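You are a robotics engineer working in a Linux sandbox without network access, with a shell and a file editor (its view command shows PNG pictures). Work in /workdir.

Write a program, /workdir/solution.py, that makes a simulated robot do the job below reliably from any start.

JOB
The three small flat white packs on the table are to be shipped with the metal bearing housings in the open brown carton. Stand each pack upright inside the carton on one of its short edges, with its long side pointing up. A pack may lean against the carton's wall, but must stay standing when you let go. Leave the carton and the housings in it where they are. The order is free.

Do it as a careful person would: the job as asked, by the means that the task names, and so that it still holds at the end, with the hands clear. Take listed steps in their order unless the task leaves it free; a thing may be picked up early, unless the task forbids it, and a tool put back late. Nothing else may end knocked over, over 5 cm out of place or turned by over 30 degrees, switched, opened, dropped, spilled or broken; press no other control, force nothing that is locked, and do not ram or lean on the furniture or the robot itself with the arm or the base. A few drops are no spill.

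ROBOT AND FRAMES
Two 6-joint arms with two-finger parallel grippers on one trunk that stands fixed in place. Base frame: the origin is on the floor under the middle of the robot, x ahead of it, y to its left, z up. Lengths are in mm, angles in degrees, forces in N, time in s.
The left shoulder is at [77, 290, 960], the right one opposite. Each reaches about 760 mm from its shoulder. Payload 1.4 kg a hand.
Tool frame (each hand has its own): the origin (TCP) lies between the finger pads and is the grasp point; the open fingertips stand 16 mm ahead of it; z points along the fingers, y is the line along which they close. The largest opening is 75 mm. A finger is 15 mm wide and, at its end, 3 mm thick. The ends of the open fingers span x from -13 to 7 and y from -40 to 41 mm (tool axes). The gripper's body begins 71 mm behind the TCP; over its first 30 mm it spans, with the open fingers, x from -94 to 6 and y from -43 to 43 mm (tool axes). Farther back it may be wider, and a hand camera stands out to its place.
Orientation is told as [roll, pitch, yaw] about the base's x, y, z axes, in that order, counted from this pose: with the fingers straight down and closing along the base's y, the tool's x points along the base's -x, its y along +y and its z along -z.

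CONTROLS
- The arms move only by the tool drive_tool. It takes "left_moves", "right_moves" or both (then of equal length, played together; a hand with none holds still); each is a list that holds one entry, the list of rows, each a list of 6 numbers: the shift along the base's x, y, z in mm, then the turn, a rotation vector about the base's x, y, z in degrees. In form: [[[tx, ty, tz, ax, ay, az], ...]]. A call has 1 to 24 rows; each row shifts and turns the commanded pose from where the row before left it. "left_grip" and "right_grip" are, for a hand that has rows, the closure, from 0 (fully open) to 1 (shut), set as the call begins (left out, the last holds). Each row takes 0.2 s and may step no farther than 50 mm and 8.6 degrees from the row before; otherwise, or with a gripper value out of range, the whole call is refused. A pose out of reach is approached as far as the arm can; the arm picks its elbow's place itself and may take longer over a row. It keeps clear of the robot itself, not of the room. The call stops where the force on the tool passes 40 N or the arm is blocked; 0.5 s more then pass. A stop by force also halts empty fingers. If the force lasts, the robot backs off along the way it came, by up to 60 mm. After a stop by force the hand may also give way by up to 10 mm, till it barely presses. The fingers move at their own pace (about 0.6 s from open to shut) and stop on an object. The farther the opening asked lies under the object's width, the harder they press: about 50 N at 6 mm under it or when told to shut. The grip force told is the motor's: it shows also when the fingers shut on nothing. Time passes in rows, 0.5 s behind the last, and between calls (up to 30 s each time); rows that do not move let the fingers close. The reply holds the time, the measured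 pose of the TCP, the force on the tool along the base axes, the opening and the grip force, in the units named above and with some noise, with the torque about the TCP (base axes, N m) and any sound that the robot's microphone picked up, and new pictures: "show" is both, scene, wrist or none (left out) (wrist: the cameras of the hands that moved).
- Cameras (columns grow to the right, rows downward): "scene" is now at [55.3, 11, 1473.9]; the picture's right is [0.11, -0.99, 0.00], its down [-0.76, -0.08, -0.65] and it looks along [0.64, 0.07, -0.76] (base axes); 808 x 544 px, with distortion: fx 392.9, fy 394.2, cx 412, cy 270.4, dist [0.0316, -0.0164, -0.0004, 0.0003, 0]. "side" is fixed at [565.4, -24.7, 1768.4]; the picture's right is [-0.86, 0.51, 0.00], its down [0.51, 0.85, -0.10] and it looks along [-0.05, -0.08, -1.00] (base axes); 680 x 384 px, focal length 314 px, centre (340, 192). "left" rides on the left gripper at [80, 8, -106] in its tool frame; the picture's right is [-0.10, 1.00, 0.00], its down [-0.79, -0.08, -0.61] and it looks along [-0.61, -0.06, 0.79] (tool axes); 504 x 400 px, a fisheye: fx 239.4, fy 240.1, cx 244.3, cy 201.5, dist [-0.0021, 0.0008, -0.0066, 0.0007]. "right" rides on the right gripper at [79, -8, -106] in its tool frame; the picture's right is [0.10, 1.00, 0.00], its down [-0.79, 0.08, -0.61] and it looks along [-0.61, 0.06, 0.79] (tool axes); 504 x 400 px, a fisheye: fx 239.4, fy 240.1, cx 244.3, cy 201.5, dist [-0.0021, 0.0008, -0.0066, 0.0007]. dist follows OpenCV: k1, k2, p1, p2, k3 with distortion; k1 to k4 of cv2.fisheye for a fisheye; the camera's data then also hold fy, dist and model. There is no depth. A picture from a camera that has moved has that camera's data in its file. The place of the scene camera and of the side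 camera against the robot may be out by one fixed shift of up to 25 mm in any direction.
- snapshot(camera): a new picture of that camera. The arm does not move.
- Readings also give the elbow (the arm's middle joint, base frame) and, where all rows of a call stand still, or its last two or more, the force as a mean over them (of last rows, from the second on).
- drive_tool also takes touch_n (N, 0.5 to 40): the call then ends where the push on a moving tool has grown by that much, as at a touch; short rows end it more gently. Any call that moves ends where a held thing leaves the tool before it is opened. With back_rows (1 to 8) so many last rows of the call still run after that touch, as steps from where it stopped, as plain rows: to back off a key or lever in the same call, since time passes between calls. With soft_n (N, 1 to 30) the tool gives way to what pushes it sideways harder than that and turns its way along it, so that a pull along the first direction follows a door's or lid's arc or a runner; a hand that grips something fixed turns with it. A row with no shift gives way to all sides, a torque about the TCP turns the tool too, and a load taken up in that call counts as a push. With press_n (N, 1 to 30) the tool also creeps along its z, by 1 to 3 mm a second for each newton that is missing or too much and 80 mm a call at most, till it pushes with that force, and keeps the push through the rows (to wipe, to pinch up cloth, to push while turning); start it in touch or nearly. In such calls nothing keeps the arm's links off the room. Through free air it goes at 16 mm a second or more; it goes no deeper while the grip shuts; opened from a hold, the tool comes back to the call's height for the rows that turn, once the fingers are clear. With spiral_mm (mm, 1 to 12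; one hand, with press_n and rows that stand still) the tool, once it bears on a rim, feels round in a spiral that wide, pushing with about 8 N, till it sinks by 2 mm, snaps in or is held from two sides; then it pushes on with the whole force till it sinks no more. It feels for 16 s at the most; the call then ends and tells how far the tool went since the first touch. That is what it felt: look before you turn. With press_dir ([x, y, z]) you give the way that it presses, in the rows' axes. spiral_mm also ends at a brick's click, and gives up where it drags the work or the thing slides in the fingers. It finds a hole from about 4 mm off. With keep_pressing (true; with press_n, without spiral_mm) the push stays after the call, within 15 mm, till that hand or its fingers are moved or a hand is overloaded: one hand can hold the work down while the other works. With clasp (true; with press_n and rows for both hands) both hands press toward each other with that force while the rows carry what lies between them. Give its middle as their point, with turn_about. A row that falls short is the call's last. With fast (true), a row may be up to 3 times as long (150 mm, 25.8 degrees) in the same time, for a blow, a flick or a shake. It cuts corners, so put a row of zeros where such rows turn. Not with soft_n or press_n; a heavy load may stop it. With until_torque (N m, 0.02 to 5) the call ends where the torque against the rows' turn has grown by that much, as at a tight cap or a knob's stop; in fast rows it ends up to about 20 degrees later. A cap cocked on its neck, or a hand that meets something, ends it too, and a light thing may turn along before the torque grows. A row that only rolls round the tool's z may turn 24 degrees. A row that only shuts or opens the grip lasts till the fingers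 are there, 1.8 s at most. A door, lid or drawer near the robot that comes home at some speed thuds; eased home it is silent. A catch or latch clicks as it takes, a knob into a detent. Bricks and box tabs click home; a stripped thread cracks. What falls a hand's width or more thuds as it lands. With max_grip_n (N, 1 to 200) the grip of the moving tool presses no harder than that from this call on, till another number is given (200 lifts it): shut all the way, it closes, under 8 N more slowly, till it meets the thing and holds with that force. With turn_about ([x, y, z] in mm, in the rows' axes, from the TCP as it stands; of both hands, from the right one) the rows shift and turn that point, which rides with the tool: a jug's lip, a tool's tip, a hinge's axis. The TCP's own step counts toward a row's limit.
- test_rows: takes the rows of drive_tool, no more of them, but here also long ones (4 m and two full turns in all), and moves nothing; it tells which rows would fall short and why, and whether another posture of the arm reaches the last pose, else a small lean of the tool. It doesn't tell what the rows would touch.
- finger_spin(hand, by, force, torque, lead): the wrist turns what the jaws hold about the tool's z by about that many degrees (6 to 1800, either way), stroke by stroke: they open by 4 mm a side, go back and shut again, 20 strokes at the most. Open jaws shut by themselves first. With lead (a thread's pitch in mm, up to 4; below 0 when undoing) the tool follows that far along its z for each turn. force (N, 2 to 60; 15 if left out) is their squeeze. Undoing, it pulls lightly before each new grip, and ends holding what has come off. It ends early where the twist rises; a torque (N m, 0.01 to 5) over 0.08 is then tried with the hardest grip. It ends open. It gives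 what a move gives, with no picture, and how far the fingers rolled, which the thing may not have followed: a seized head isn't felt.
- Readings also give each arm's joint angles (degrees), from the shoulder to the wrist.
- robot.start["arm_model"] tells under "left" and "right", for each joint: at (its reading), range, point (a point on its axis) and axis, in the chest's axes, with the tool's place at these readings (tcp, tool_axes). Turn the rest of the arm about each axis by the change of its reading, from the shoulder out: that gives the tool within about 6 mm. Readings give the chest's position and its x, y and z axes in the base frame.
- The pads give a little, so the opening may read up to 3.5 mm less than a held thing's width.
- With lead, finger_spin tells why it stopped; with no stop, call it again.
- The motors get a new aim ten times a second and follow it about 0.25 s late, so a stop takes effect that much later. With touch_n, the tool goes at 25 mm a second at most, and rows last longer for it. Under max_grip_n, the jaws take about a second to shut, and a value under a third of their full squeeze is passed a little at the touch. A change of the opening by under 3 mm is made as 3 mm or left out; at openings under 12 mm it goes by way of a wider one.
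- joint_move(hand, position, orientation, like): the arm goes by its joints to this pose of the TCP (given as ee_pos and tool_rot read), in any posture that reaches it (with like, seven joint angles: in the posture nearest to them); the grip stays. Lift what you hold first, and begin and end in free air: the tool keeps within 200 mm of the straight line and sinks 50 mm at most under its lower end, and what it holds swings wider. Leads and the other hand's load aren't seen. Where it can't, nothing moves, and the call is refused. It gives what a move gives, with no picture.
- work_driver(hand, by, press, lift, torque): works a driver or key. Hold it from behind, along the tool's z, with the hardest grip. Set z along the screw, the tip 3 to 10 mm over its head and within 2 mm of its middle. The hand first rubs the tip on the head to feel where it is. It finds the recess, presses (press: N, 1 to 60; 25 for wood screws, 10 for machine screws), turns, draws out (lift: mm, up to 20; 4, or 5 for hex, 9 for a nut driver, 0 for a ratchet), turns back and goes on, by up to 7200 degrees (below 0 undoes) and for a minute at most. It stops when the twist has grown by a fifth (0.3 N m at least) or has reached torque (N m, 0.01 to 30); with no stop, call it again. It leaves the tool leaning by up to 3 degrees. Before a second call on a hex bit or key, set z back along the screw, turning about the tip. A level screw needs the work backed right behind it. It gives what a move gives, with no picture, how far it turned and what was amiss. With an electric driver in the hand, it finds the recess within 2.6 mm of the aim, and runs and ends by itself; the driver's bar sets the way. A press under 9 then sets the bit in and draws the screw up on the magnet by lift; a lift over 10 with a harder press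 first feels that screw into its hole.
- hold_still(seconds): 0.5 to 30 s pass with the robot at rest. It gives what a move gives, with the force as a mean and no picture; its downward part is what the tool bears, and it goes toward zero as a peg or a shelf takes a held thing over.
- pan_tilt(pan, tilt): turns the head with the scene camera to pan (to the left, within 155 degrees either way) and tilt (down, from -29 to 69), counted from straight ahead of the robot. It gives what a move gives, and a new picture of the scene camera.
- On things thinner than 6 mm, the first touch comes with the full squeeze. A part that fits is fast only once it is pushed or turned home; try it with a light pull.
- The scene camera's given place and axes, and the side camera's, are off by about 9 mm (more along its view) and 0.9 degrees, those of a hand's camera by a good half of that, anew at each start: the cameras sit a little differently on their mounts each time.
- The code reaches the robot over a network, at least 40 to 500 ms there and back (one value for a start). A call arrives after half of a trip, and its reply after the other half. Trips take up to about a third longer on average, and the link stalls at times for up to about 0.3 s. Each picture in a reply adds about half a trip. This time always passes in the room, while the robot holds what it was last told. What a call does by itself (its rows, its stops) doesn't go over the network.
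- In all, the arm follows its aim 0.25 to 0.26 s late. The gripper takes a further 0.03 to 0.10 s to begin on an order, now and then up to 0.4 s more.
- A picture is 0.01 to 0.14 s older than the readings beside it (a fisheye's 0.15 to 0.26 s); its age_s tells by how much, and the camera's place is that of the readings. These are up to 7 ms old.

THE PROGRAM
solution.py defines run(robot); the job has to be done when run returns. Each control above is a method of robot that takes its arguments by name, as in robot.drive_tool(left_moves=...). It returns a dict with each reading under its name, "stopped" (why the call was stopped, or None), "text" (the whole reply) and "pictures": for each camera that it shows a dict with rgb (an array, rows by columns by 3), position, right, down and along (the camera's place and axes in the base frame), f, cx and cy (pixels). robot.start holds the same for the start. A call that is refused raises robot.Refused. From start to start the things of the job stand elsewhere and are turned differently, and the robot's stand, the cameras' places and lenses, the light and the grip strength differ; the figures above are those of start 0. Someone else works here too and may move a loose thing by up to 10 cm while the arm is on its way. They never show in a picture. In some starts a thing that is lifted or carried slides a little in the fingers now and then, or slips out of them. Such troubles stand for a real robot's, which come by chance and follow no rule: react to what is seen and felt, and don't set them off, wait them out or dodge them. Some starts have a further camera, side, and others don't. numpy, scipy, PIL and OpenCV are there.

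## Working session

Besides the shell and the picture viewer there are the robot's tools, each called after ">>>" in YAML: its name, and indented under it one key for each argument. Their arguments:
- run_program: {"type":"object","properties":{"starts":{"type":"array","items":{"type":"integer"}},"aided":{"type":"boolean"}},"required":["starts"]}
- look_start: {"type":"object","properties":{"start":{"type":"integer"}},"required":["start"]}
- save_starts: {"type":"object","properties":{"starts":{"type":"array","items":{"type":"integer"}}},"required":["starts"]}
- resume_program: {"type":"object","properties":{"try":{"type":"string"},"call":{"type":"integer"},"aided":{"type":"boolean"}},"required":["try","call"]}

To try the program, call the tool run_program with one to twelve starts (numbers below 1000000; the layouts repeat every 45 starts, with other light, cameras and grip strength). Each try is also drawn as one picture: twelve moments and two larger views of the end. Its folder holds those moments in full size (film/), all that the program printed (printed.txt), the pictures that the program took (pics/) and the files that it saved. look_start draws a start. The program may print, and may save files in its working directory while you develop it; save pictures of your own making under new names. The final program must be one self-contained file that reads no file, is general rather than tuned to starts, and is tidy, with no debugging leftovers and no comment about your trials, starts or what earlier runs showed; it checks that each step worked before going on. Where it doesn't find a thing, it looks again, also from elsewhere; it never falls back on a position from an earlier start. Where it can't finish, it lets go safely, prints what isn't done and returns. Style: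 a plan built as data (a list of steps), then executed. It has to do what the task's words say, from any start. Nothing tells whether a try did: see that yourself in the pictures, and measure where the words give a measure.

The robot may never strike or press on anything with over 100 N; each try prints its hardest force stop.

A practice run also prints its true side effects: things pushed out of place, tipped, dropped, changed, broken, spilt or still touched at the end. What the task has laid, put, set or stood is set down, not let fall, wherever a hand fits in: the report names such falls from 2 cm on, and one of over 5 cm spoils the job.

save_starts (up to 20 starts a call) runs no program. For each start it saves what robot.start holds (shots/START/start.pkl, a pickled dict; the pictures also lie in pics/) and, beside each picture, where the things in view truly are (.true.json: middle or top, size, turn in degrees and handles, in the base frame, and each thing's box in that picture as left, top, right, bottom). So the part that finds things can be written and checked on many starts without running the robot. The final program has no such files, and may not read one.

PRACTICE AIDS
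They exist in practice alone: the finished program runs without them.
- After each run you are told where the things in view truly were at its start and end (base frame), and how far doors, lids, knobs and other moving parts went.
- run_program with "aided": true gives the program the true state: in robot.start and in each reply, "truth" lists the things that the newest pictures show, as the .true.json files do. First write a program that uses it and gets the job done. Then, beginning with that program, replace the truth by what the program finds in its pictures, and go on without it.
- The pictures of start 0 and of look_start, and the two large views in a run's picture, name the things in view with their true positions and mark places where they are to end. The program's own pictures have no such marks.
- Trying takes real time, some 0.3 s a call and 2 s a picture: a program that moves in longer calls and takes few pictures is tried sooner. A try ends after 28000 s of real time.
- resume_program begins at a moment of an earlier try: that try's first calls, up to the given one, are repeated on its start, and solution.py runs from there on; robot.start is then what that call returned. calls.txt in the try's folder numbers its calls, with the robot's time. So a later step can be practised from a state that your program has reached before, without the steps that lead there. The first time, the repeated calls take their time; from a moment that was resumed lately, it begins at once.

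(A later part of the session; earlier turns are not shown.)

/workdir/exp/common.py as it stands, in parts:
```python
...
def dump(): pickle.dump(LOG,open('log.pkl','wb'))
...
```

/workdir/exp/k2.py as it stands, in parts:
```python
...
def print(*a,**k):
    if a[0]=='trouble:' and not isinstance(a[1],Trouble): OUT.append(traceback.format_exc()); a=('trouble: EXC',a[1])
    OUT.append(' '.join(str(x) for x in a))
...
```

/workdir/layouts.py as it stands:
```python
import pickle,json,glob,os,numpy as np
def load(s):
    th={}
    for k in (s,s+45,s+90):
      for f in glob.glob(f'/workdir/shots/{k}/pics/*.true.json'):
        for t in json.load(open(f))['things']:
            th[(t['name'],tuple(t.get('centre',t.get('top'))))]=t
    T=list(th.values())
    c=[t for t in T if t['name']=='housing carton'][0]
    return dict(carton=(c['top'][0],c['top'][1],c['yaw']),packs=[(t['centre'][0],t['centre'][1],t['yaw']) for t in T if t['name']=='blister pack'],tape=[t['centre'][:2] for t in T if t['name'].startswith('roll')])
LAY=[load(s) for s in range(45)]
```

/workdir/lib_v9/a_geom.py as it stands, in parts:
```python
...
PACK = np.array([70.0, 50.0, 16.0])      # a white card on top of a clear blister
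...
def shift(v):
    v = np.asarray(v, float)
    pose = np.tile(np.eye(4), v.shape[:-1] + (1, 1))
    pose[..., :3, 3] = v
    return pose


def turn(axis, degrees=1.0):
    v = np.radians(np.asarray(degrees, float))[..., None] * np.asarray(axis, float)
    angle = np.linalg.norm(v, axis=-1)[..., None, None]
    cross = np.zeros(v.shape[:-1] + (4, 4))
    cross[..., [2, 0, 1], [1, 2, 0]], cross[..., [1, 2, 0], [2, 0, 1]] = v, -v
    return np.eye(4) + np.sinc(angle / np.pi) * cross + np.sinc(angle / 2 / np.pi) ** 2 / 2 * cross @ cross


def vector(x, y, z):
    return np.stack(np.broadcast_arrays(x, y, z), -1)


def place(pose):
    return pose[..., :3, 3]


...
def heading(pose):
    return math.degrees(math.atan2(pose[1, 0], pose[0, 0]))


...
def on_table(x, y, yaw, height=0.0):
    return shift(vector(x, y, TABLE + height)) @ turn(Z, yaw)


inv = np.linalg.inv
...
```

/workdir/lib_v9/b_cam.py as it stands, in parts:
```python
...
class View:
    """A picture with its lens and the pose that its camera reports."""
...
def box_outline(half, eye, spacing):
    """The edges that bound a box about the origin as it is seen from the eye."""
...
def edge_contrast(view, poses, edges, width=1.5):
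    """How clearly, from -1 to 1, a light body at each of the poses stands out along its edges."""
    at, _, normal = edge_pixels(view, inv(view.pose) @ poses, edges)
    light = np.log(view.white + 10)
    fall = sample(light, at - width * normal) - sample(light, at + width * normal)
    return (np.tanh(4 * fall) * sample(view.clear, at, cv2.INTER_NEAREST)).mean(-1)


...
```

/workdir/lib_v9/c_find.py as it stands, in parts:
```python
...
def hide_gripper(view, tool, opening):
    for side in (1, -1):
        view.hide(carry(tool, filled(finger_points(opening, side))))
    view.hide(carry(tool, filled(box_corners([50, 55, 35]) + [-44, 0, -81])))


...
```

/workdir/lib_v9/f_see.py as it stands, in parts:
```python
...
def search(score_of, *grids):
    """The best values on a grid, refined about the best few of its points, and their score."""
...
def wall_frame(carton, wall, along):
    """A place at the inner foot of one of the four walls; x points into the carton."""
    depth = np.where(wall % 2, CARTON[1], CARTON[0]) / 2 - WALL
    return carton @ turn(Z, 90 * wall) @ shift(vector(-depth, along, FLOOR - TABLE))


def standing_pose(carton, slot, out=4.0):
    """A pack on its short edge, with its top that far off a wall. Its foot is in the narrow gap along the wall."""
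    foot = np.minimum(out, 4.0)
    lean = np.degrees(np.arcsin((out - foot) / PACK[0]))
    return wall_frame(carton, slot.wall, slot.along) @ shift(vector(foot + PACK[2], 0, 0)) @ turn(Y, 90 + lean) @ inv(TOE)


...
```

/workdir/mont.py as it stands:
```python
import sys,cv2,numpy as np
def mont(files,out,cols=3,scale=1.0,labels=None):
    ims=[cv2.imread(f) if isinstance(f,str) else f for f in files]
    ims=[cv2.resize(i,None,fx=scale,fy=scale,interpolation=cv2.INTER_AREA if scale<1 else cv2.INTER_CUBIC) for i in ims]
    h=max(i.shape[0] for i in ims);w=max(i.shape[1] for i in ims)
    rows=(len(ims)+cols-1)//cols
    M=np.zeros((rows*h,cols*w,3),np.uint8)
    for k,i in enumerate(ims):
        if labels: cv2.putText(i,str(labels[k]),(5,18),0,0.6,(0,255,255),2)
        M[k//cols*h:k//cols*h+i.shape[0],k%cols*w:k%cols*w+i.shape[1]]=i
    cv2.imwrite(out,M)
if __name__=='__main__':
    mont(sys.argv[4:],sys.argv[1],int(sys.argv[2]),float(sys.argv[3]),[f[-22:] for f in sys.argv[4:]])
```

```bash
cd /workdir && cat lib/c_find.py; cat exp/k2.py; cat t92.py; cat t90.py; cat st.sh
```

```text
# ----------------------------------------------------------------------------- finding the things


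def finger_points(opening, side):
    """Corners of one finger in the tool's frame."""
    corners = [(7, 0, 16), (7, 3, 16), (-8, 0, 16), (-8, 3, 16), (7, 0, -64), (7, 25, -47), (7, 25, -64),
               (-62, 0, -36), (-93, 0, -47), (-93, 25, -47), (-93, 25, -64), (-93, 0, -64)]
    return (np.array(corners, float) + opening / 2 * Y) * [1, side, 1]


def filled(points, steps=5):
    """The points with further ones between them, so that a lens bends their hull."""
    share = np.linspace(0, 1, steps)[:, None, None, None]
    return (points[:, None] * share + points[None] * (1 - share)).reshape(-1, 3)


def box_corners(half):
    return np.array(list(itertools.product((-1, 1), repeat=3))) * half


def hide_gripper(view, tool, opening):
    for side in (1, -1):
        view.hide(carry(tool, filled(finger_points(opening, side))))
    view.hide(carry(tool, filled(box_corners([50, 55, 35]) + [-44, 0, -81])))


def carton_middle(carton):
    return carton @ shift(CARTON[2] / 2 * Z)


def carton_outline(view, carton, spacing):
    return box_outline(CARTON / 2, place(inv(carton_middle(carton)) @ view.pose), spacing)


def search_carton(view, near, radius, yaws, step=7.0):
    """The pose within `radius` of `near` at which the carton's outline fits the picture best."""
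    grid = np.arange(-radius, radius + 1, step)
    moves = np.array([(x, y, 0) for x in grid for y in grid if math.hypot(x, y) <= radius])
    best = (-np.inf, None)
    for yaw in yaws:
        guess = on_table(*near[:2], yaw)
        points, _, outward = carton_outline(view, guess, 14.0)
        at = carry(carton_middle(guess), points)[None] + moves[:, None]
        across = step * outward @ guess[:3, :3].T
        inside, outside = view.project(at - across), view.project(at + across)
        usable = sample(view.clear, inside, cv2.INTER_NEAREST) * sample(view.clear, outside, cv2.INTER_NEAREST)
        contrast = np.clip(sample(view.brown, inside) - sample(view.brown, outside), -20, 20)
        score = (contrast * usable).sum(1) / np.maximum(usable.sum(1), 0.6 * len(points))
        if score.max() > best[0]:
            best = (score.max(), shift(moves[score.argmax()]) @ guess)
    return best


def find_fingertip(view, behind, tool, opening, side):
    """A fingertip's place in the tool's frame and the pixel at which it shows, or None.

    `behind` is the same view with the fingers out of the way."""
    wedge = (np.array([(7, 0, 16), (7, 2.5, 16), (-8, 0, 16), (-30, 0, -6), (7, 10, -12)]) + opening / 2 * Y)
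    wedge[:, 1] *= side
    at = view.project(carry(tool, wedge))
    size, search = 23, 24
    column, row = np.round(at[0]).astype(int) - [size // 2, size // 3]
    shape = np.zeros((8 * size, 8 * size), np.float32)
    cv2.fillConvexPoly(shape, cv2.convexHull(np.round((at - [column, row] + 0.5) * 8).astype(np.int32)), 1.0)
    shape = cv2.GaussianBlur(cv2.resize(shape, (size, size), interpolation=cv2.INTER_AREA), (0, 0), 1.0)
    window = np.s_[row - search:row + search + size, column - search:column + search + size]
    cover = np.clip(3.0 * (behind.white[window] - view.white[window]) / (behind.white[window] + 15), 0, 1)
    match = cv2.resize(cv2.matchTemplate(cover, shape, cv2.TM_CCOEFF_NORMED), None, fx=5, fy=5,
                       interpolation=cv2.INTER_CUBIC)
    _, quality, _, best = cv2.minMaxLoc(match)
    return (wedge[0], at[0] + (np.array(best) - 2) / 5 - search) if quality > 0.75 else None


def is_flipped(view, pack):
    """Whether a pack lies on its card, with the brass parts in its blister showing."""
    pixels = view.project(carry(pack, vector(*np.mgrid[-28:29:2, -16:17:2].reshape(2, -1), 7)))
    yellow = sample(view.yellow, pixels)
    return np.mean((yellow > np.percentile(yellow, 30) + 0.2) * sample(view.clear, pixels, cv2.INTER_NEAREST)) > 0.05


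def find_cards(view):
    """Poses of the packs that lie flat in a picture, the likeliest first."""
    found = []
    for level in range(235, 55, -12):
        bright = ((view.white > level) & (view.clear > 0)).astype(np.uint8)
        for contour in cv2.findContours(bright, cv2.RETR_LIST, cv2.CHAIN_APPROX_NONE)[0]:
            if not 80 < cv2.contourArea(contour) < 40000 or view.rays(contour[::8, 0])[:, 2].max() > -0.15:
                continue
            rim = view.on_level(contour[:, 0], TABLE + PACK[2])[:, :2].astype(np.float32)
            middle, sides, yaw = cv2.minAreaRect(rim)
            error = max(*abs(np.sort(sides) / PACK[1::-1] - 1), 1 - cv2.contourArea(rim) / max(np.prod(sides), 1))
            if error < 0.24:
                found.append((error, on_table(*middle, yaw + 90 * (sides[0] < sides[1]), PACK[2] / 2)))
    cards = []
    for _, card in sorted(found, key=lambda f: f[0]):
        beneath = put(card, np.eye(4), shift(view.on_level(view.project(place(card) + PACK / 2 * Z), TABLE) + PACK / 2 * Z))
        card = beneath if is_flipped(view, beneath) else card
        if all(distance(card, other) > 35 for other in cards):
            cards.append(card)
    return cards


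def blobs(mask, least):
    """The outlines of a mask's patches, the largest first."""
    mask = cv2.morphologyEx(mask.astype(np.uint8), cv2.MORPH_CLOSE, np.ones((5, 5), np.uint8))
    contours = cv2.findContours(mask, cv2.RETR_EXTERNAL, cv2.CHAIN_APPROX_NONE)[0]
    return [c[:, 0] for c in sorted(contours, key=cv2.contourArea, reverse=True) if cv2.contourArea(c) > least]


def within_reach(point):
    return point[0] > 120 and math.hypot(*point[:2]) < 950


def find_carton(view):
    """The carton's pose, from the brown patch that its outline fits best, or None."""
    red, green, blue = np.moveaxis(cv2.GaussianBlur(view.rgb, (0, 0), 1.2), -1, 0)
    brown = (red > 1.15 * green + 2) & (green > 1.2 * blue + 1) & (red < 3 * green)
    middles = [view.on_level(cv2.minAreaRect(blob)[0], TABLE + CARTON[2] / 2) for blob in blobs(brown, 200)]
    found = [search_carton(view, middle, 84, np.arange(0, 180, 6)) for middle in middles[:4] if within_reach(middle)]
    score, carton = max(found, key=lambda f: f[0], default=(0, None))
    return carton if score > 5 else None


def find_rolls(view):
    """Places and radii of the yellow rolls of tape."""
    red, green, blue = np.moveaxis(view.rgb, -1, 0)
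    yellow = (np.minimum(red, green) - blue > 35) & (green > 2 * blue) & (red < 1.5 * green) & (view.clear > 0)
    circles = [cv2.minAreaRect(view.on_level(blob, TABLE + 30)[:, :2].astype(np.float32)) for blob in blobs(yellow, 150)]
    return [(middle, np.clip(min(sides) / 2, 48, 70)) for middle, sides, _ in circles
            if within_reach(middle) and max(sides) > 70]


def find_housings(view, carton):
    """Middles of the housings about their common one, which is the carton's; none unless all of them show."""
    half = (CARTON[:2] / 2 - WALL).astype(int)
    points = vector(*np.mgrid[-half[0]:half[0] + 1, -half[1]:half[1] + 1], PLATE)
    light = np.log(sample(cv2.GaussianBlur(view.rgb.mean(2), (0, 0), 0.7), view.project(carry(carton, points))) + 5)
    shown = shows(view, view.pose, carton, carry(carton, points.reshape(-1, 3))).reshape(light.shape)
    x, y = abs(np.mgrid[-30:31, -25:26]) - HOUSING[:2, None, None] / 2
    inner, outer = [((low < np.maximum(x, y)) & (np.maximum(x, y) <= high)) * 1.0 for low, high in ((-5, -1), (0, 4))]

    def ring_sum(image, ring):
        return cv2.filter2D(image * 1.0, -1, ring, borderType=cv2.BORDER_CONSTANT) / ring.sum()

    seen = [ring_sum(shown, ring) for ring in (inner, outer)]
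    score = ring_sum(light * shown, inner) / (seen[0] + 1e-6) - ring_sum(light * shown, outer) / (seen[1] + 1e-6)
    score *= np.minimum(*seen) > 0.7
    peaks = (score > 0.3) & (score >= cv2.dilate(score, np.ones((71, 61), np.uint8)))
    middles = points[peaks][:, :2]
    return middles - middles.mean(0) if len(middles) == HOUSINGS else []


def shows(view, cameras, carton, points):
    """Which points show from each camera pose: clear of the gripper, and not behind the carton's walls."""
    pixels = view.pixels(carry(inv(cameras), points))
    points, eye = carry(inv(carton), points), place(inv(carton) @ cameras)[..., None, :]
    at_rim = points + (eye - points) * (CARTON[2] - points[:, 2:]) / (eye[..., 2:] - points[:, 2:])
    inside = [(abs(p[..., :2]) < CARTON[:2] / 2 - WALL + 0.5).all(-1) for p in (points, at_rim)]
    return (sample(view.clear, pixels, cv2.INTER_NEAREST) > 0) & (inside[0] == inside[1])


class Table:
    """The table top, found by the three straight edges that run round the things on it."""

    def __init__(self, view, things):
        _, self.front, self.width = max((self.edges(view, things, yaw) for yaw in range(-60, 61)), key=lambda fit: fit[0])

    @staticmethod
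    def edges(view, things, yaw):
        """For a table at this heading: how well its edges show, the middle of its front edge, and its width."""
        frame, xs, ys = on_table(0, 0, yaw), np.arange(205, 860, 3), np.arange(-750, 751, 3)
        pixels = view.project(carry(frame, vector(xs[:, None], ys, 0)))
        low, high = np.percentile(carry(inv(frame), things), (0, 100), axis=0)
        top = np.log(np.stack([sample(layer, pixels) for layer in np.moveaxis(view.rgb, -1, 0)], -1) + 10)
        clear = cv2.erode(sample(view.clear, pixels, cv2.INTER_NEAREST), np.ones((7, 7), np.uint8))
        change = np.gradient(cv2.blur(top, (2, 15)), axis=1)
        sides = np.tanh(15 * (abs(change[..., 1]) + 3 * abs(change[..., 1] - change[..., 2]))) * clear
        sides = 3 / 430 * sides[(xs > low[0] - 30) & (xs < low[0] + 400)].sum(0)
        right, left = ys[:, None], ys
        pairs = (sides[:, None] + sides) * (abs(left - right - TABLE_WIDTH) < 35) * (right < low[1] + 35) * (left > high[1] - 35)
        right, left = ys[list(np.unravel_index(pairs.argmax(), pairs.shape))]
        rise = np.tanh(12 * np.gradient(cv2.blur(top[..., 1], (15, 2)), axis=0)) * clear
        between = (ys >= right) & (ys <= left)
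        rise = np.maximum(rise @ between, 0) / np.maximum(clear @ (1.0 * between), 100) * (xs < low[0] + 50)
        front = xs[rise >= 0.6 * rise.max()][-1]
        return pairs.max() + rise.max(), frame @ shift([front, (left + right) / 2, 0]), left - right

    def margin(self, poses):
        """How far places lie within the table's edge."""
        ahead, aside, _ = np.moveaxis(place(inv(self.front) @ poses), -1, 0)
        return np.minimum(ahead, self.width / 2 - abs(aside) - 5)


import pickle,sys,traceback,builtins
np.set_printoptions(precision=1,suppress=True,linewidth=200)
LOG=[]; OUT=[]; JOB=[]
def print(*a,**k):
    if a[0]=='trouble:' and not isinstance(a[1],Trouble): OUT.append(traceback.format_exc()); a=('trouble: EXC',a[1])
    OUT.append(' '.join(str(x) for x in a))
class Spy:
    def __init__(s,robot): s.r=robot; s.start=robot.start; s.shot=None; s.t=0; s.n=0; s.truth={}
    def __getattr__(s,n):
        f=getattr(s.r,n)
        if n=='Refused': return f
        def g(**k):
            r=f(**k); s.n+=1; s.t=r.get('time_s',s.t)
            if r.get('pictures'):
                s.shot=r
                for t in r.get('truth') or []:
                    if t['name']=='open carton': s.truth['c']=t
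            if n in ('drive_tool','joint_move'):
                odd=[l for l in r['text'].split('\n') if not l.startswith(('left_','right_','time_s','chest','head pan')) and 'allow a turn' not in l and l.strip()]
                odd=[l for l in odd if 'so far' not in l]
                if odd:
                    h='left' if 'left_moves' in k or k.get('hand')=='left' else 'right'; print('    TEXT',s.n,' | '.join(odd)[:120],r[h+'_ee_pos'],r[h+'_tool_rot'],r[h+'_contact_force'])
            return r
        return g
def true_carton(robot):
    c=robot.truth['c']; Ct=on_table(*c['centre'][:2],c['yaw'])
    return Ct@turn(Z,180) if abs((heading(JOB[0].carton)-c['yaw']+180)%360-180)>90 else Ct
def truth_text(robot,pose):
    ps=[t for t in (robot.shot.get('truth') or []) if t['name']=='blister pack']
    e=place(inv(JOB[0].carton)@pose); s=f" est(c) {e}"
    if not ps or 'c' not in robot.truth: return s
    p=min(ps,key=lambda t:np.linalg.norm(np.array(t['centre'])-place(pose))); t=place(inv(true_carton(robot))@shift(p['centre']))
    return s+f" true-est {t-e} tilt {p['tilt']}"
def wrap(name,after):
    f=globals()[name]
    def g(*a,**k):
        r=f(*a,**k); after(r,*a); return r
    globals()[name]=g
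def entry(eye,tag):
    j=JOB[0]; B=j.belief
    e=dict(tag=tag,pic=eye.robot.shot['pictures'][getattr(eye,'hand','scene')],truth=eye.robot.shot.get('truth'),cam=eye.camera(),carton=j.carton if 'carton' in B.slots else None,standing=[inv(j.carton)@p for p in j.standing_poses()],step=STEP[0])
    if hasattr(eye,'hand'): e.update(tool=eye.tool(),opening=eye.opening,mount=eye.mount(),held=eye.held,hand=eye.hand)
    if LOG and LOG[-1]['pic'] is e['pic']: e['tag']=LOG[-1]['tag']+' '+tag if tag not in LOG[-1]['tag'] else LOG[-1]['tag']; LOG[-1]={**LOG[-1],**e}
    else: LOG.append(e)
    return LOG[-1]
def a_carton(r,eye,view,*a):
    entry(eye,'c'); s=f"  [{len(LOG)-1}] carton {r:.2f} {a or ''} {eye.belief.of('carton')}"
    if getattr(eye,'held',None) is not None: s+=f" swing {swing_of(eye.held):.1f} pinch {place(inv(eye.held)@PAD)}"+truth_text(eye.robot,eye.tool()@eye.held)
    print(s)
def a_pack(r,arm,view,*a):
    e=entry(arm,'p'); e['pack']=pack_pose(arm.belief); print(f"  [{len(LOG)-1}] pack {r:.0f} {'F'*bool(arm.flipped)} {arm.belief.of('pack')}"+truth_text(arm.robot,e['pack']))
HELD=[]
def a_held(r,arm,view,*a):
    entry(arm,'h'); HELD.append(f"{SC[0]:.2f}")
SC=[0]
wrap('search',lambda r,*a:SC.__setitem__(0,r[1]))
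wrap('see_standing',lambda r,view,carton,slot:print(f"  standing {SC[0]:.2f}",np.array(r or 0,float),truth_text(JOB[0].head.robot,standing_pose(carton,slot))))
wrap('see_carton',a_carton); wrap('see_pack',a_pack); wrap('see_held',a_held)
_sh=Job.sight_held
def sight_held(s,arm):
    b=swing_of(arm.held); HELD.clear(); r=_sh(s,arm); OUT[-1]+=f" (was {b:.0f}; {' '.join(HELD)})"; return r
Job.sight_held=sight_held
wrap('see_fingertips',lambda r,arm:print('  tips',r,arm.belief.of(arm.errors[3])))
wrap('find_housings',lambda r,*a:print('  housings',[tuple(int(v) for v in x) for x in r]))
def a_stray(r,views,*a):
    print(f"  stray {r[1]:.1f} n{len(views)} tilt {np.degrees(np.arccos(abs(r[0][2,2]))):.0f} up {np.degrees(np.arccos(abs(r[0][2,0]))):.0f}",truth_text(JOB[0].head.robot,r[0])); LOG[-1]['stray']=r[0]
wrap('find_stray',a_stray)
_fp=Job.fishing_plan
def fishing_plan(s,arm,*a):
    r=_fp(s,arm,*a)
    if not a: print('   fishing',arm.hand,r and short(types.SimpleNamespace(**{k:v for k,v in vars(r).items() if k!='way'})))
    return r
Job.fishing_plan=fishing_plan
def short(r): return r and ' '.join(f"{k}={round(float(v),1) if isinstance(v,(int,float,np.number)) else '('+short(v)+')' if isinstance(v,types.SimpleNamespace) else place(v) if np.ndim(v)==2 else getattr(v,'hand',v)}" for k,v in vars(r).items() if k!='grip')
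wrap('plan_nudge',lambda r,arm,p,m,*a:print('   nudge',arm.hand,m,short(r)))
for nm in ('plan_pivot','plan_handover','plan_drag'): wrap(nm,lambda r,*a,nm=nm:STEP[0]!='plan' and print('  ',nm,short(r)))
_settle=Arm.settle
def settle(s,pose,*a,**k):
    n=s.robot.n; r=_settle(s,pose,*a,**k); fn=sys._getframe(1).f_code.co_name
    if fn in ('lower','fish','nudge') or r>6: print(f"    {fn} #{s.robot.n} n{s.robot.n-n} off {step_between(pose,s.tool())[:3]} F {s.force} w {s.opening} q {s.reply[s.hand+'_joint angles'][3]:.0f}")
    return r
Arm.settle=settle
_drive=Arm.drive
def drive(s,*a,**k):
    _drive(s,*a,**k)
    ps=[t['centre'] for t in s.reply.get('truth') or [] if t['name']=='blister pack']
    if s.held is not None and ps and 'c' in s.robot.truth:
        e=place(true_carton(s.robot)@inv(JOB[0].carton)@s.tool()@s.held); d=min((np.array(p)-e for p in ps),key=np.linalg.norm)
        if 16<np.linalg.norm(d)<80: print(f"    DRIFT #{s.robot.n} {sys._getframe(2).f_code.co_name} {d} q3 {s.reply[s.hand+'_joint angles'][3]}")
Arm.drive=drive
STEP=['']
def execute(plan):
    for step in plan:
        STEP[0]=step.action.__name__
        if STEP[0] not in ('confirm_slot','park','search_lost','search'): print(f"#{JOB[0].head.robot.n} t{JOB[0].head.robot.t}",step.what,*[short(a) if hasattr(a,'cost') else getattr(a,'hand',a) for a in step.arguments if not isinstance(a,list)])
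        step.action(*step.arguments)
    STEP[0]='plan'
_init=Job.__init__
def init(s,robot): JOB.append(s); _init(s,robot)
Job.__init__=init
_run=run
def run(robot):
    spy=Spy(robot)
    if not all(c in (robot.start.get('pictures') or {}) for c in ('left','right','scene')):
        spy.start={**robot.hold_still(seconds=0.5),'pictures':{c:robot.snapshot(camera=c)['pictures'][c] for c in ('left','right','scene')}}
    try: _run(spy)
    except Exception: print(traceback.format_exc()); print('trouble: CRASH')
    finally:
        if 'c' in spy.truth:
            spy.pan_tilt(pan=0,tilt=52); seen={}
            for l in LOG[-8:]+[dict(truth=spy.shot.get('truth'))]:
                for t in l['truth'] or []:
                    if t['name']=='blister pack' and l.get('held') is None: seen[tuple(t['centre'])]=t
            print('done',[f"{place(inv(true_carton(spy))@shift(c)).round()} {t['tilt']}" for c,t in seen.items() if abs(place(inv(true_carton(spy))@shift(c))[1])<72 and abs(place(inv(true_carton(spy))@shift(c))[0])<112])
        pickle.dump(LOG[:110],open('log.pkl','wb')); open('log.txt','w').write('\n'.join(OUT)+'\n')
        builtins.print('\n'.join(l[:130] for l in OUT if l.lower().startswith(('trouble','not done','done'))))
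from t15 import *
j=job(31); j.lying={0:on_table(641,-182,171,8)}
arm=j.arms['right']; pack=j.lying[0]; blocks=j.blocks(0)
print(j.table.margin(pack),place(j.table.front),heading(j.table.front),[round(float(pack_room(pack,[b]))) for b in blocks])
for h,a in j.arms.items():
    print(h,plan_grip(a,pack,blocks),len(presses(a,pack,blocks)),len(presses(a,pack,[TABLE_BLOCK]+j.press)),len(presses(a,pack,[carton_block(j.carton)])))
    print(plan_drag(a,j.pressers(a),pack,blocks,j.table))
from dev import *
run=sys.argv[1]; L=pickle.load(open(f'runs/{run}/log.pkl','rb'))
ims=[]
for i in map(int,sys.argv[2:]):
    e=L[i]; v=View(e['pic']); im=canvas(v,0.6,2)[100:700,150:850]; cv2.putText(im,str(i),(10,30),0,1,(0,255,255),2); ims.append(im)
while len(ims)%2: ims.append(0*ims[0])
cv2.imwrite('v/a.png',np.vstack([np.hstack(ims[i:i+2]) for i in range(0,len(ims),2)]))
#!/bin/bash
# st.sh run start pattern : filtered story
grep -n -E "${3:-^#|trouble|standing|stray|TEXT|nudge|fishing|done|\] pack|plan_drag|plan_hand}" /workdir/runs/$1_start$2/log.txt | grep -v -E "survey|orient|${X:-ZZZ}" | sed -E 's/ +/ /g; s/\[ /[/g; s/est\(c\) //; s/true-est/e/; s/the //g; s/\.0( |$)/\1/g; s/ (arch|slope|inward)=[-0-9.]+//g; s/ hand=.*//' | cut -c1-${W:-140} | sed -n "${4:-1},${5:-60}p"
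```

```bash
cd /workdir && W=170 ./st.sh 051 186 "^#|trouble|standing|stray|TEXT|nudge|fishing|done|lower" 1 200 | tail -62; cat t15.py; cat dev.py | head -50
```

```text
128: stray 1.9 n2 tilt 62 up 84 [18.4 -90.4 30.5] e [-217.9 -34.7 -22.5] tilt 0
132: stray 1.1 n4 tilt 90 up 86 [36.8 -79. 28.7] e [-218.5 90.4 -20.7] tilt 0
135: stray 2.1 n2 tilt 67 up 82 [71.2 -89.4 30.5] e [-252.9 100.8 -22.5] tilt 0
139: stray 1.3 n4 tilt 84 up 85 [69.7 -86. 30.2] e [-251.5 97.3 -22.2] tilt 0
142: stray 3.1 n2 tilt 69 up 70 [-327.1 -123.6 35.8] e [127.6 -1.6 -27.8] tilt 0
148: stray 2.8 n4 tilt 86 up 90 [-312.7 -158.3 23.6] e [113.2 33.2 -15.6] tilt 0
151: stray 2.7 n2 tilt 74 up 83 [84. -84.7 32.2] e [-265.8 96.1 -24.2] tilt 0
155: stray 1.5 n4 tilt 74 up 90 [72.1 -85.1 28.1] e [-253.8 96.5 -20.1] tilt 0
158: stray 0.8 n2 tilt 79 up 83 [-93.9 73. 28.1] e [-87.8 -61.6 -20.1] tilt 0
161: stray 3.2 n2 tilt 5 up 85 [172.5 198.6 11.5] e [-354.2 -187.3 -3.5] tilt 0
162:#246 t568.7 grip pack with left hand left 1
166:#260 t599.7 turn pack upright left -25
178:#277 t625.4 stand pack in carton left cost=67.4 wall=0 along=36 tip=30 lean=14 rest=11 drop=35
180: lower #283 n3 off [-3.9 1.5 -10.5] F [-4.1 1.7 -1.2] w 49.9 q 34
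181: lower #287 n3 off [-2.9 -0.4 -5. ] F [-7.1 2.9 -0.6] w 49.9 q 41
183: lower #291 n2 off [-2.7 -1.5 -6. ] F [-5.7 2.6 0.3] w 49.9 q 44
184: lower #294 n2 off [-2. 0.5 -3.7] F [6.4 -2.7 -1.6] w 49.9 q 44
185: lower #297 n2 off [-0.9 1.3 -3.8] F [2.3 0.2 -1.2] w 49.9 q 45
186: lower #299 n1 off [-3.4 0.9 -6.7] F [-5.2 1.1 0.6] w 49.9 q 44
187:#302 t663.6 check that pack stands cost=67.4 wall=0 along=36 tip=30 lean=14 rest=11 drop=35
189: standing 1.00 [0. 16.4 2.4] [-97. 36. 38.] e [-0.5 -18.6 0. ] tilt 90
190:#308 t673.7 draw pack nearer left 0
195:#325 t702.6 grip pack with left hand left 0
199:#338 t722.6 turn pack upright left -46
212:#356 t748.8 stand pack in carton left cost=43.5 wall=1 along=24 tip=-12 lean=30 rest=16 drop=35
214: lower #359 n1 off [-0.6 0.5 -1.9] F [-7. 2.8 -0.5] w 49.6 q 46
215: lower #363 n3 off [0.3 1.7 -2.8] F [3.5 -2.2 -1.7] w 49.6 q 39
217: lower #367 n2 off [0. 2.5 -4.2] F [-4.5 1.1 0.3] w 49.9 q 36
218: lower #369 n1 off [0.3 -0.4 1.1] F [3.8 -1.4 -0.7] w 49.9 q 35
219: lower #372 n2 off [-0. 1.5 -0.5] F [-0.3 0.2 -1.5] w 49.9 q 35
220: lower #373 n0 off [-0.8 0.5 0.4] F [-5.2 2.4 -1.6] w 49.9 q 38
221:#376 t777 check that pack stands cost=43.5 wall=1 along=24 tip=-12 lean=30 rest=16 drop=35
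223: standing 0.62 0 [-24. -57. 38.] e [51.9 -3. -10. ] tilt 90
226: standing 0.78 0 [-24. -57. 38.] e [51.9 -3. -10. ] tilt 90
229: standing 0.64 0 [-24. -57. 38.] e [51.9 -3. -10. ] tilt 90
230: stray 3.9 n3 tilt 90 up 7 [10.9 -59.9 41.1] e [17.1 -0.2 -13.1] tilt 90
231:#390 t796 check that pack stands cost=67.4 wall=0 along=16.4 tip=30 lean=14 rest=11 drop=35
233: standing 1.00 [0. 16.4 3. ] [-97. 16.4 38. ] e [-0.5 1. 0. ] tilt 90
245: stray 2.4 n2 tilt 66 up 90 [136.2 -321.7 25.2] e [-108.3 261.7 2.8] tilt 90
253: stray -1.3 n4 tilt 63 up 89 [141.5 -325.6 24.4] e [-113.6 265.6 3.6] tilt 90
260: stray 2.3 n4 tilt 6 up 87 [9. -36.7 36.1] e [18.9 -23.3 -8.1] tilt 90
265: stray 1.9 n4 tilt 4 up 86 [13. -33.2 22.7] e [15. -26.8 5.3] tilt 90
270: stray 0.6 n4 tilt 89 up 2 [-33. -58.5 38.2] e [60.9 -1.5 -10.2] tilt 90
274: stray -0.2 n4 tilt 65 up 25 [-11.1 -34.5 37.9] e [39. -25.5 -9.9] tilt 90
277: stray 1.5 n2 tilt 82 up 77 [-86.8 -79.6 34. ] e [-10.7 97. 4. ] tilt 90
281: stray 1.1 n4 tilt 89 up 83 [-82. -73.2 27.4] e [109.9 13.2 0.6] tilt 90
284: stray 1.3 n2 tilt 68 up 76 [77. -95.5 32.2] e [-49.1 35.5 -4.2] tilt 90
288: stray 0.7 n4 tilt 89 up 2 [87.3 -76.8 37.6] e [-59.4 16.8 -9.6] tilt 90
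291: stray 1.2 n2 tilt 62 up 29 [-91.3 -90.6 33.9] e [119.2 30.6 -5.9] tilt 90
295: stray 0.8 n4 tilt 89 up 90 [-79.1 -73.3 25.7] e [107. 13.2 2.3] tilt 90
298: stray 1.5 n2 tilt 69 up 21 [91.7 -89.7 36.5] e [-63.8 29.7 -8.5] tilt 90
302: stray 1.3 n4 tilt 87 up 85 [81.1 -76.8 29.9] e [-53.1 16.8 -1.9] tilt 90
306: stray 0.8 n2 tilt 87 up 89 [-2.5 101.6 24.8] e [-94.9 -84.2 13.2] tilt 90
311: stray 0.4 n4 tilt 76 up 88 [20.8 97.6 25.5] e [7.2 -157.6 2.5] tilt 90
314: stray 3.7 n2 tilt 4 up 90 [172.6 204. 9.6] e [-144.7 -264. 18.4] tilt 90
315:#528 t1084 check that pack stands cost=67.4 wall=0 along=16.4 tip=30 lean=14 rest=11 drop=35
317: standing 1.00 [0. 16.4 3. ] [-97. 16.4 38. ] e [-0.5 1. 0. ] tilt 90
318:#532 t1094.3 check that pack stands cost=43.5 wall=1 along=-10.9 tip=-12 lean=30 rest=16 drop=35
320: standing 0.75 0 [10.9 -57. 38. ] e [17.1 -3. -10. ] tilt 90
322: standing 0.82 [1. -16.1 -1. ] [10.9 -57. 38. ] e [17.1 -3. -10. ] tilt 90
323:not done: 1 of 3 packs could not be seen standing upright in carton
324:done ['[28. -60. 28.] 90', '[-97. 17. 38.] 90']
from dev import *
from layouts import LAY
import time
def job(k):
    l=LAY[k]; st=pickle.load(open(f'shots/{k}/start.pkl','rb')); j=Job(types.SimpleNamespace(start=st))
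    j.belief.start('carton',l['carton'],[1,1,1]); j.lying={i:on_table(*p,8) for i,p in enumerate(l['packs'])}; j.rolls=[(t_,50) for t_ in l['tape']]
    v=View(st['pictures']['scene']); j.hide_carton(v)
    j.table=Table(v,j.footprints())
    if k==23: j.table=Table(View(pickle.load(open('runs/025_start113/park.pkl','rb'))[0][0]),j.footprints())
    j.press=press_blocks(j.table.front@shift(PRESS_BACK*X)); return j
def go(j,arm,a,b,held):
    arm.held=held; arm.opening=75 if held is None else 50; arm.read=a
    try: w=plan_travel(arm,b,j.blocks()+[TABLE_BLOCK],j.table); return '.'*(len(w)-1)
    except Trouble: return '!!!'
    finally: arm.held=None
if __name__=='__main__':
  for k in map(int,sys.argv[1:]):
    j=job(k); t=time.time()
    try: P=plan_packing(j)
    except Trouble as e: print(k,e); continue
    s=f'{k} {time.time()-t:.0f}s '; t=time.time()
    for st in P:
      try:
        n=st.action.__name__; a=st.arguments
        if n=='drag':
            d=plan_drag(a[0],j.pressers(a[0]),j.lying[a[1]],j.blocks(a[1]),j.table); s+=f' D{d.arm.hand[0]}{np.linalg.norm(d.move):.0f}'+'s'*int(d.press.spot>0); j.lying[a[1]]=shift(d.move)@j.lying[a[1]]
        if n=='grip':
            g=plan_grip(a[0],j.lying[a[1]],j.blocks(a[1])); w=grip_way(j.lying[a[1]],g); s+=' '+go(j,a[0],HOME[a[0].hand],w[0],None)+f'G{a[0].hand[0]}{g.tilt}'; b=90-g.tilt; del j.lying[a[1]]; at=shift(30*Z)@w[-1]
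        if n=='lay_down':
            a[0].held=held_at(b); h=plan_handover(a[0],a[1],j.blocks(),j.table); a[0].held=None; s+=f' H{place(h.pack)[:2]}'; j.lying[a[2]]=h.pack
        if n=='pivot':
            pv=plan_pivot(a[0],j.carton,held_at(b),a[1]-4,j.beside_carton(),j.table); w=pivot_way(j.carton,held_at(b),a[1]-4,pv); s+=' '+go(j,a[0],at,w[0],held_at(b))+f'P{round(pv.cost)}'; at=w[-1]; b=a[1]-2
        if n=='lower': s+=' '+go(j,a[0],at,slot_way(a[0],j.carton,a[1],held_at(b))[0],held_at(b))+f'L{a[1].cost:.0f}'+(f'r{a[1].rest}' if a[1].rest>3 else '')+(f'd{a[1].drop}' if a[1].drop else '')+(f't{a[1].tip}' if abs(a[1].tip)>12 else '')+' |'
      except AttributeError as e: s+=f' NO-{n}'; break
    print(s,f'{time.time()-t:.0f}s',flush=True)
import glob,pickle,sys
for f in sorted(glob.glob('/workdir/lib/[a-j]_*.py')): exec(open(f).read())
from mont import mont
np.set_printoptions(precision=1,suppress=True,linewidth=200)
def read_pose(r,h):
    P=shift(r[h+'_ee_pos']); P[:3,:3]=Rotation.from_euler('xyz',r[h+'_tool_rot'],degrees=True).as_matrix(); return P@DOWN
def canvas(view,g=0.7,k=2):
    im=(255*(view.rgb[...,::-1]/255.)**g).astype(np.uint8)
    im[view.clear==0]//=2
    return cv2.resize(im,None,fx=k,fy=k,interpolation=cv2.INTER_CUBIC)
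def dots(im,uv,col=(0,255,0),k=2,r=1):
    for u in uv.reshape(-1,2):
        if abs(u).max()<5000: cv2.circle(im,tuple(int(round(((x+.5)*k-.5)*8)) for x in u),r*8,col,-1,cv2.LINE_AA,3)
```

```bash
cd /workdir && cat > t93.py <<'E'
import glob,re,collections,sys
rows=[]
for f in sorted(glob.glob('runs/0[4-9]*/log.txt')):
    L=open(f).read().split('\n')
    for i,l in enumerate(L):
        if 'stand the pack in the carton' in l:
            d=dict(re.findall(r'(\w+)=([-\d.]+)',l)); res='?'; 
            for m in L[i+1:i+40]:
                if m.startswith('trouble'): res='T:'+m[9:50]; break
                if m.startswith('  standing'):
                    a=re.search(r'est\(c\) \[(.*?)\] true-est \[(.*?)\] tilt (\d+)',m)
                    if a:
                        e=[float(x) for x in a[1].split()]; t=[float(x) for x in a[2].split()]
                        res=f'z{e[2]+t[2]:.0f} tilt{a[3]} d({t[0]:.0f},{t[1]:.0f})'
                    break
            rows.append((f[5:17],int(float(d['wall'])),*(int(float(d.get(k,0))) for k in('along','tip','lean','rest','drop')),res))
lo=int(sys.argv[1])
for r in sorted(rows,key=lambda r:(r[6],abs(r[3]))):
    if r[6]>=lo: print(*r)
print(collections.Counter((r[6],r[7][:3]) for r in rows))
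E
python t93.py 16
```

```text
051_start166 0 -12 -6 22 16 16 z38 tilt90 d(-4,1)
043_start187 0 36 24 18 16 16 T:the right hand cannot line up with the ca
051_start187 0 36 24 18 16 16 T:the right hand cannot get the pack down t
051_start187 0 36 24 18 16 16 T:the pack has turned in the fingers
051_start135 3 6 30 10 11 16 z38 tilt90 d(-6,2)
043_start141 1 48 -6 26 16 26 T:the left hand is held up on its way into 
051_start148 1 36 -12 24 16 26 z38 tilt90 d(5,0)
051_start193 1 -36 12 24 16 26 z38 tilt90 d(6,-4)
051_start193 1 24 -18 22 16 26 z38 tilt90 d(-6,-1)
043_start187 3 -12 24 6 3 26 z38 tilt90 d(-5,-2)
051_start148 0 30 24 18 16 26 T:the pack does not hang in the fingers as 
051_start187 0 30 24 14 11 26 z38 tilt90 d(-3,-1)
043_start186 1 42 -6 28 11 35 T:the left hand is held up on its way into 
043_start186 1 24 -6 34 16 35 z38 tilt90 d(-7,-4)
043_start193 1 48 -6 34 16 35 T:the left hand is held up on its way into 
051_start141 1 -42 6 32 16 35 z38 tilt90 d(-0,-4)
051_start51/ 1 48 -6 28 11 35 z58 tilt87 d(-4,-1)
043_start141 1 -36 12 30 16 35 z38 tilt90 d(-8,-4)
043_start148 1 -42 12 30 16 35 z38 tilt90 d(-4,-2)
043_start186 1 -42 12 30 16 35 z38 tilt90 d(-0,-4)
051_start186 1 24 -12 30 16 35 z28 tilt90 d(52,-3)
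051_start51/ 1 -42 12 30 16 35 z38 tilt90 d(-2,-0)
051_start141 1 30 -18 22 11 35 z38 tilt90 d(-0,-4)
051_start148 1 -24 18 22 11 35 z38 tilt90 d(-0,-3)
043_start141 0 18 24 18 11 35 z38 tilt90 d(-4,-6)
043_start148 2 -18 -24 18 11 35 z38 tilt90 d(4,1)
051_start141 0 18 24 18 11 35 z38 tilt90 d(-4,-4)
051_start148 2 -18 -24 18 11 35 z38 tilt90 d(3,-2)
051_start193 2 -18 -24 14 7 35 z38 tilt90 d(3,0)
043_start141 2 -36 -30 14 11 35 z58 tilt88 d(3,-6)
043_start186 0 36 30 14 11 35 z38 tilt90 d(-3,4)
051_start186 0 36 30 14 11 35 z38 tilt90 d(-0,-19)
051_start51/ 0 36 30 14 11 35 z38 tilt90 d(-4,-2)
Counter({(0, 'z38'): 25, (35, 'z38'): 16, (9, 'z38'): 6, (26, 'z38'): 5, (16, 'T:t'): 3, (26, 'T:t'): 2, (35, 'z58'): 2, (35, 'T:t'): 2, (0, 'z39'): 2, (16, 'z38'): 2, (9, 'z39'): 1, (0, 'T:t'): 1, (0, 'z41'): 1, (35, 'z28'): 1})
```

```bash
cd /workdir && cat > t94.py <<'E'
from dev import *
def match(view,carton,slot,half,span=26):
    def pose(out): return standing_pose(carton,slot,out)@shift((PACK[0]/2-half[0])*X)
    def score_of(aside,out,twist):
        return edge_contrast(view,pose(out)@turn(X,twist)@shift(vector(0,aside,0)),edges)
    edges=box_outline(half,place(inv(pose(12))@view.pose),3.0)
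    edges=edges[:,edges[0,:,0]<25-half[0]]
    return search(score_of,range(-span,span+1,2),range(-6,45,2),(-6,0,6))
rows=[]
for f in sorted(glob.glob('runs/04[3-9]*/log.pkl')+glob.glob('runs/05*/log.pkl')):
    L=pickle.load(open(f,'rb'))
    for i,e in enumerate(L):
        if e['step']!='check' or 'tool' not in e or not e['truth']: continue
        c=[t for t in e['truth'] if t['name']=='open carton']
        if not c: continue
        Ct=on_table(*c[0]['centre'][:2],c[0]['yaw'])
        if abs((heading(e['carton'])-c[0]['yaw']+180)%360-180)>90: Ct=Ct@turn(Z,180)
        v=View(e['pic']); v.pose=e['cam']; hide_gripper(v,e['tool'],e['opening'])
        ps=[(place(inv(Ct)@shift(t['centre'])),t) for t in e['truth'] if t['name']=='blister pack' and t['tilt']>60]
        ps=[(p,t) for p,t in ps if abs(p[0])<110 and abs(p[1])<70]
        if not ps: continue
        for p,t in ps:
            loc=[place(inv(wall_frame(np.eye(4),w,0))@shift(p)) for w in range(4)]; w=int(np.argmin([l[0] for l in loc]))
            slot=types.SimpleNamespace(wall=w,along=loc[w][1]+(0 if p[2]>33 else 15))
            (a,o,_),s=match(v,e['carton'],slot,PACK/2)
            if s<0.7: continue
            slot.along+=a
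            (a2,o2,_),s2=match(v,e['carton'],slot,PACK[[1,0,2]]/2,20)
            rows.append((round(p[2]),round(s-s2,2),round(s,2),round(s2,2),round(o),f[5:17],i))
pickle.dump(rows,open('v/t94.pkl','wb'))
print(len(rows))
for r in sorted(rows):
    if r[0]<34 or r[0]>45 or r[1]<0.05: print(*r)
print(np.percentile([r[1] for r in rows if 34<r[0]<45 and r[2]>0.8],(0,5,25,50,75)).round(2).tolist())
E
OMP_NUM_THREADS=1 timeout 570 python t94.py | tail -70
```

```text
203
38 -0.21 0.78 0.99 -3 051_start141 43
38 -0.12 0.7 0.82 -4 051_start51/ 33
38 -0.1 0.76 0.85 24 051_start187 80
38 -0.08 0.76 0.84 3 051_start97/ 53
38 -0.08 0.76 0.84 40 051_start141 18
38 -0.07 0.75 0.82 43 043_start186 14
38 -0.06 0.8 0.86 -1 043_start151 68
38 -0.06 0.8 0.86 40 043_start190 38
38 -0.05 0.74 0.8 0 043_start186 74
38 -0.05 0.8 0.85 7 051_start97/ 51
38 -0.04 0.74 0.78 3 043_start166 19
38 -0.04 0.75 0.79 42 043_start141 53
38 -0.04 0.76 0.8 37 043_start186 74
38 -0.04 0.83 0.88 5 051_start193 14
38 -0.03 0.83 0.86 8 043_start97/ 66
38 -0.02 0.75 0.77 0 043_start97/ 68
38 -0.02 0.9 0.92 6 051_start51/ 15
38 -0.02 0.92 0.94 3 051_start148 50
38 -0.02 0.95 0.97 4 050_start187 39
38 -0.01 0.7 0.71 40 051_start141 20
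38 -0.01 0.81 0.82 2 043_start166 51
38 -0.01 0.88 0.89 6 051_start51/ 34
38 -0.01 0.97 0.98 7 051_start187 78
38 0.0 0.75 0.74 2 051_start51/ 32
38 -0.0 0.86 0.86 4 051_start193 40
38 0.0 0.99 0.99 5 050_start187 54
38 0.01 0.72 0.71 43 043_start141 16
38 0.01 0.77 0.76 8 043_start166 51
38 0.01 0.82 0.81 -3 051_start141 41
38 0.02 0.76 0.73 30 043_start97/ 53
38 0.02 0.77 0.74 8 043_start166 52
38 0.03 0.77 0.74 -1 043_start186 103
38 0.03 0.79 0.76 44 043_start190 36
38 0.03 0.82 0.79 -1 043_start186 100
38 0.03 0.84 0.8 33 051_start187 80
38 0.03 0.92 0.89 0 051_start135 57
38 0.03 0.99 0.96 4 043_start97/ 68
38 0.04 0.78 0.74 29 051_start97/ 53
38 0.04 0.85 0.8 0 043_start141 73
38 0.04 0.86 0.82 4 051_start166 23
38 0.04 0.91 0.87 -2 051_start141 41
39 0.03 0.96 0.92 17 051_start97/ 15
58 -0.05 0.78 0.83 5 051_start51/ 32
58 -0.01 0.94 0.95 2 051_start51/ 33
58 0.0 0.89 0.89 5 043_start141 53
58 0.0 1.0 1.0 5 051_start51/ 34
58 0.04 0.9 0.86 6 043_start141 73
58 0.07 0.79 0.73 8 043_start141 51
58 0.09 0.98 0.89 6 043_start141 55
58 0.2 0.98 0.79 -8 043_start141 72
58 0.29 1.0 0.71 -6 043_start141 52
[-0.04, -0.01, 0.12, 0.2, 0.29]
```

```bash
cd /workdir && python - <<'E'
import pickle,glob
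L=pickle.load(open('runs/051_start186/log.pkl','rb'))
print(len(L),[(i,e['step']) for i,e in enumerate(L) if e['step']=='check'])
print(len(glob.glob('runs/051_start186/pics/*.png')), sorted(glob.glob('runs/051_start186/pics/*'))[-8:])
e=L[-1]; print([ (t['name'],t.get('tilt'),t['centre']) for t in e['truth']])
E
sed -n '221,236p;315,323p' runs/051_start186/log.txt | cut -c1-170; cat exp/drop3.py
```

```text
110 [(104, 'check')]
188 ['runs/051_start186/pics/582_left.json', 'runs/051_start186/pics/582_left.png', 'runs/051_start186/pics/585_left.json', 'runs/051_start186/pics/585_left.png', 'runs/051_start186/pics/587_left.json', 'runs/051_start186/pics/587_left.png', 'runs/051_start186/pics/589_scene.json', 'runs/051_start186/pics/589_scene.png']
#376 t777.0 check that the pack stands cost=43.5 wall=1.0 along=24.0 tip=-12.0 lean=30.0 rest=16.0 drop=35.0 arch=10.0 slope=0.0 inward=14.0 hand=left out=4.0 found=1.0 c
  [114] carton 0.86  [648.4  -1.2 -90.8]
  standing 0.62 0.0  est(c) [-24. -57.  38.] true-est [ 51.9  -3.  -10. ] tilt 90
    travel #384 n3 off [-3.2  0.5 -7.6] F [-0.6  1.5 -0.6] w 74.9 q 56
  [115] carton 0.82  [648.4  -1.2 -90.8]
  standing 0.78 0.0  est(c) [-24. -57.  38.] true-est [ 51.9  -3.  -10. ] tilt 90
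    travel #389 n3 off [-1.4  0.1 -9.8] F [-3.6  2.7 -1.1] w 74.9 q 47
  [116] carton 0.96  [648.3  -1.  -90.8]
  standing 0.64 0.0  est(c) [-24. -57.  38.] true-est [ 51.9  -3.  -10. ] tilt 90
  stray 3.9 n3 tilt 90 up 7  est(c) [ 10.9 -59.9  41.1] true-est [ 17.1  -0.2 -13.1] tilt 90
#390 t796.0 check that the pack stands cost=67.4 wall=0.0 along=16.4 tip=30.0 lean=14.0 rest=11.0 drop=35.0 arch=0.0 slope=0.5 inward=14.0 hand=left out=2.4 found=1.0 che
  [117] carton 0.99  [648.5  -1.3 -90.9]
  standing 1.00 [ 0.  16.4  3. ]  est(c) [-97.   16.4  38. ] true-est [-0.5  1.   0. ] tilt 90
#395 t807.5 survey the table
  [118] carton 0.93  [648.8  -0.3 -90.8]
  [119] carton 0.94  [649.1  -0.1 -90.8]
#528 t1084.0 check that the pack stands cost=67.4 wall=0.0 along=16.4 tip=30.0 lean=14.0 rest=11.0 drop=35.0 arch=0.0 slope=0.5 inward=14.0 hand=left out=3.0 found=1.0 ch
  [169] carton 0.97  [648.7  -1.8 -91. ]
  standing 1.00 [ 0.  16.4  3. ]  est(c) [-97.   16.4  38. ] true-est [-0.5  1.   0. ] tilt 90
#532 t1094.3 check that the pack stands cost=43.5 wall=1.0 along=-10.9 tip=-12.0 lean=30.0 rest=16.0 drop=35.0 arch=10.0 slope=0.0 inward=14.0 hand=left out=1.2 found=1.0
  [170] carton 1.00  [648.7  -1.9 -91. ]
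  standing 0.75 0.0  est(c) [ 10.9 -57.   38. ] true-est [ 17.1  -3.  -10. ] tilt 90
  [171] carton 0.94  [648.7  -1.9 -91. ]
  standing 0.82 [  1.  -16.1  -1. ]  est(c) [ 10.9 -57.   38. ] true-est [ 17.1  -3.  -10. ] tilt 90
not done: 1 of the 3 packs could not be seen standing upright in the carton

def misplace(job,arm,slot,mode,rng):
    """practice only: lets a pack go where it should not be"""
    if mode in ('edge','stand','flip'):
        o=choices(x=np.arange(300,650,30),y=np.arange(-500,501,30),yaw=np.arange(0,360,20))
        tip=52 if mode=='edge' else 0; lean=25 if mode=='flip' else 0
        def packs(o): return on_table(o.x,o.y,o.yaw,3+(25*np.sin(np.radians(tip))+35*np.cos(np.radians(tip))))@turn(X,tip)@turn(Y,90+lean)
        o=o[job.table.margin(packs(o))>90]; o=o[pack_room(packs(o),job.blocks())>60]; o.cost=o.cost+3*rng.random(len(o))
        T=packs(o)@inv(arm.held); o=sift(o,arm,[shift(40*Z)@T,T],(ALL,62,job.blocks()+[TABLE_BLOCK],8,12)).cheapest()
        if o is None: return misplace(job,arm,slot,'over',rng)
        T=packs(o)@inv(arm.held); job.travel(arm,shift(40*Z)@T); arm.glide(T,pace=0.3); arm.settle(T); arm.way_out=[shift(20*Z)@T@shift(-50*Z)]
    else:
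        job.line_up(arm,lambda:slot_way(arm,job.carton,slot,arm.held)[0]); way=slot_way(arm,job.carton,slot,arm.held)
        if mode=='over':
            T=shift(rng.uniform(0.3,0.8)*(place(job.carton)-place(way[0]))*[1,1,0]+[0,0,rng.uniform(0,15)])@way[0]
            T=stepped(T,np.r_[0,0,0,rng.normal(0,10,3)]); arm.glide(T if arm.reach(T)>2 else way[0])
        elif mode=='gap':
            n=wall_frame(job.carton,slot.wall,slot.along)[:3,0]; P=way[1]@arm.held
            Ts=[shift(place(P)+12*Z)@turn(n,a)@shift(-place(P))@way[1] for a in (50,-50,35,-35,20,-20)]
            Ts=[T for T in Ts if arm.reach(T)>2 and room(T,60,walls_of(job.carton)+job.press)>0]+[way[1]]
            arm.glide(Ts[0],pace=0.4); arm.way_out=[way[0]]
        else:
            k=int(rng.integers(0,3)); arm.glide(*way[:k+1],pace=0.4); arm.way_out=way[k::-1]
    P=arm.tool()@arm.held; print('trouble: Q drop',mode,place(inv(job.carton)@P)); arm.open_to(60); arm.lost=place(P)
_lower=Job.lower; TODO=[]
def lower(s,arm,slot):
    mode=TODO.pop(0) if TODO else None
    if mode is None: return _lower(s,arm,slot)
    if mode=='loose': arm.loose=True
    else: misplace(s,arm,slot,mode,np.random.default_rng(int(abs(arm.robot.start['left_ee_pos'][0]*10))+len(TODO)))
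    raise Trouble('Q '+mode)
lower.__name__='lower'; Job.lower=lower
_run0=_run
def _run(robot):
    k=int(abs(robot.start['left_ee_pos'][0]*10+robot.start['left_ee_pos'][1]*10))
    TODO.extend(MODES[k%len(MODES)]); _run0(robot)Traceback (most recent call last):
  File "<stdin>", line 5, in <module>
KeyError: 'centre'
```

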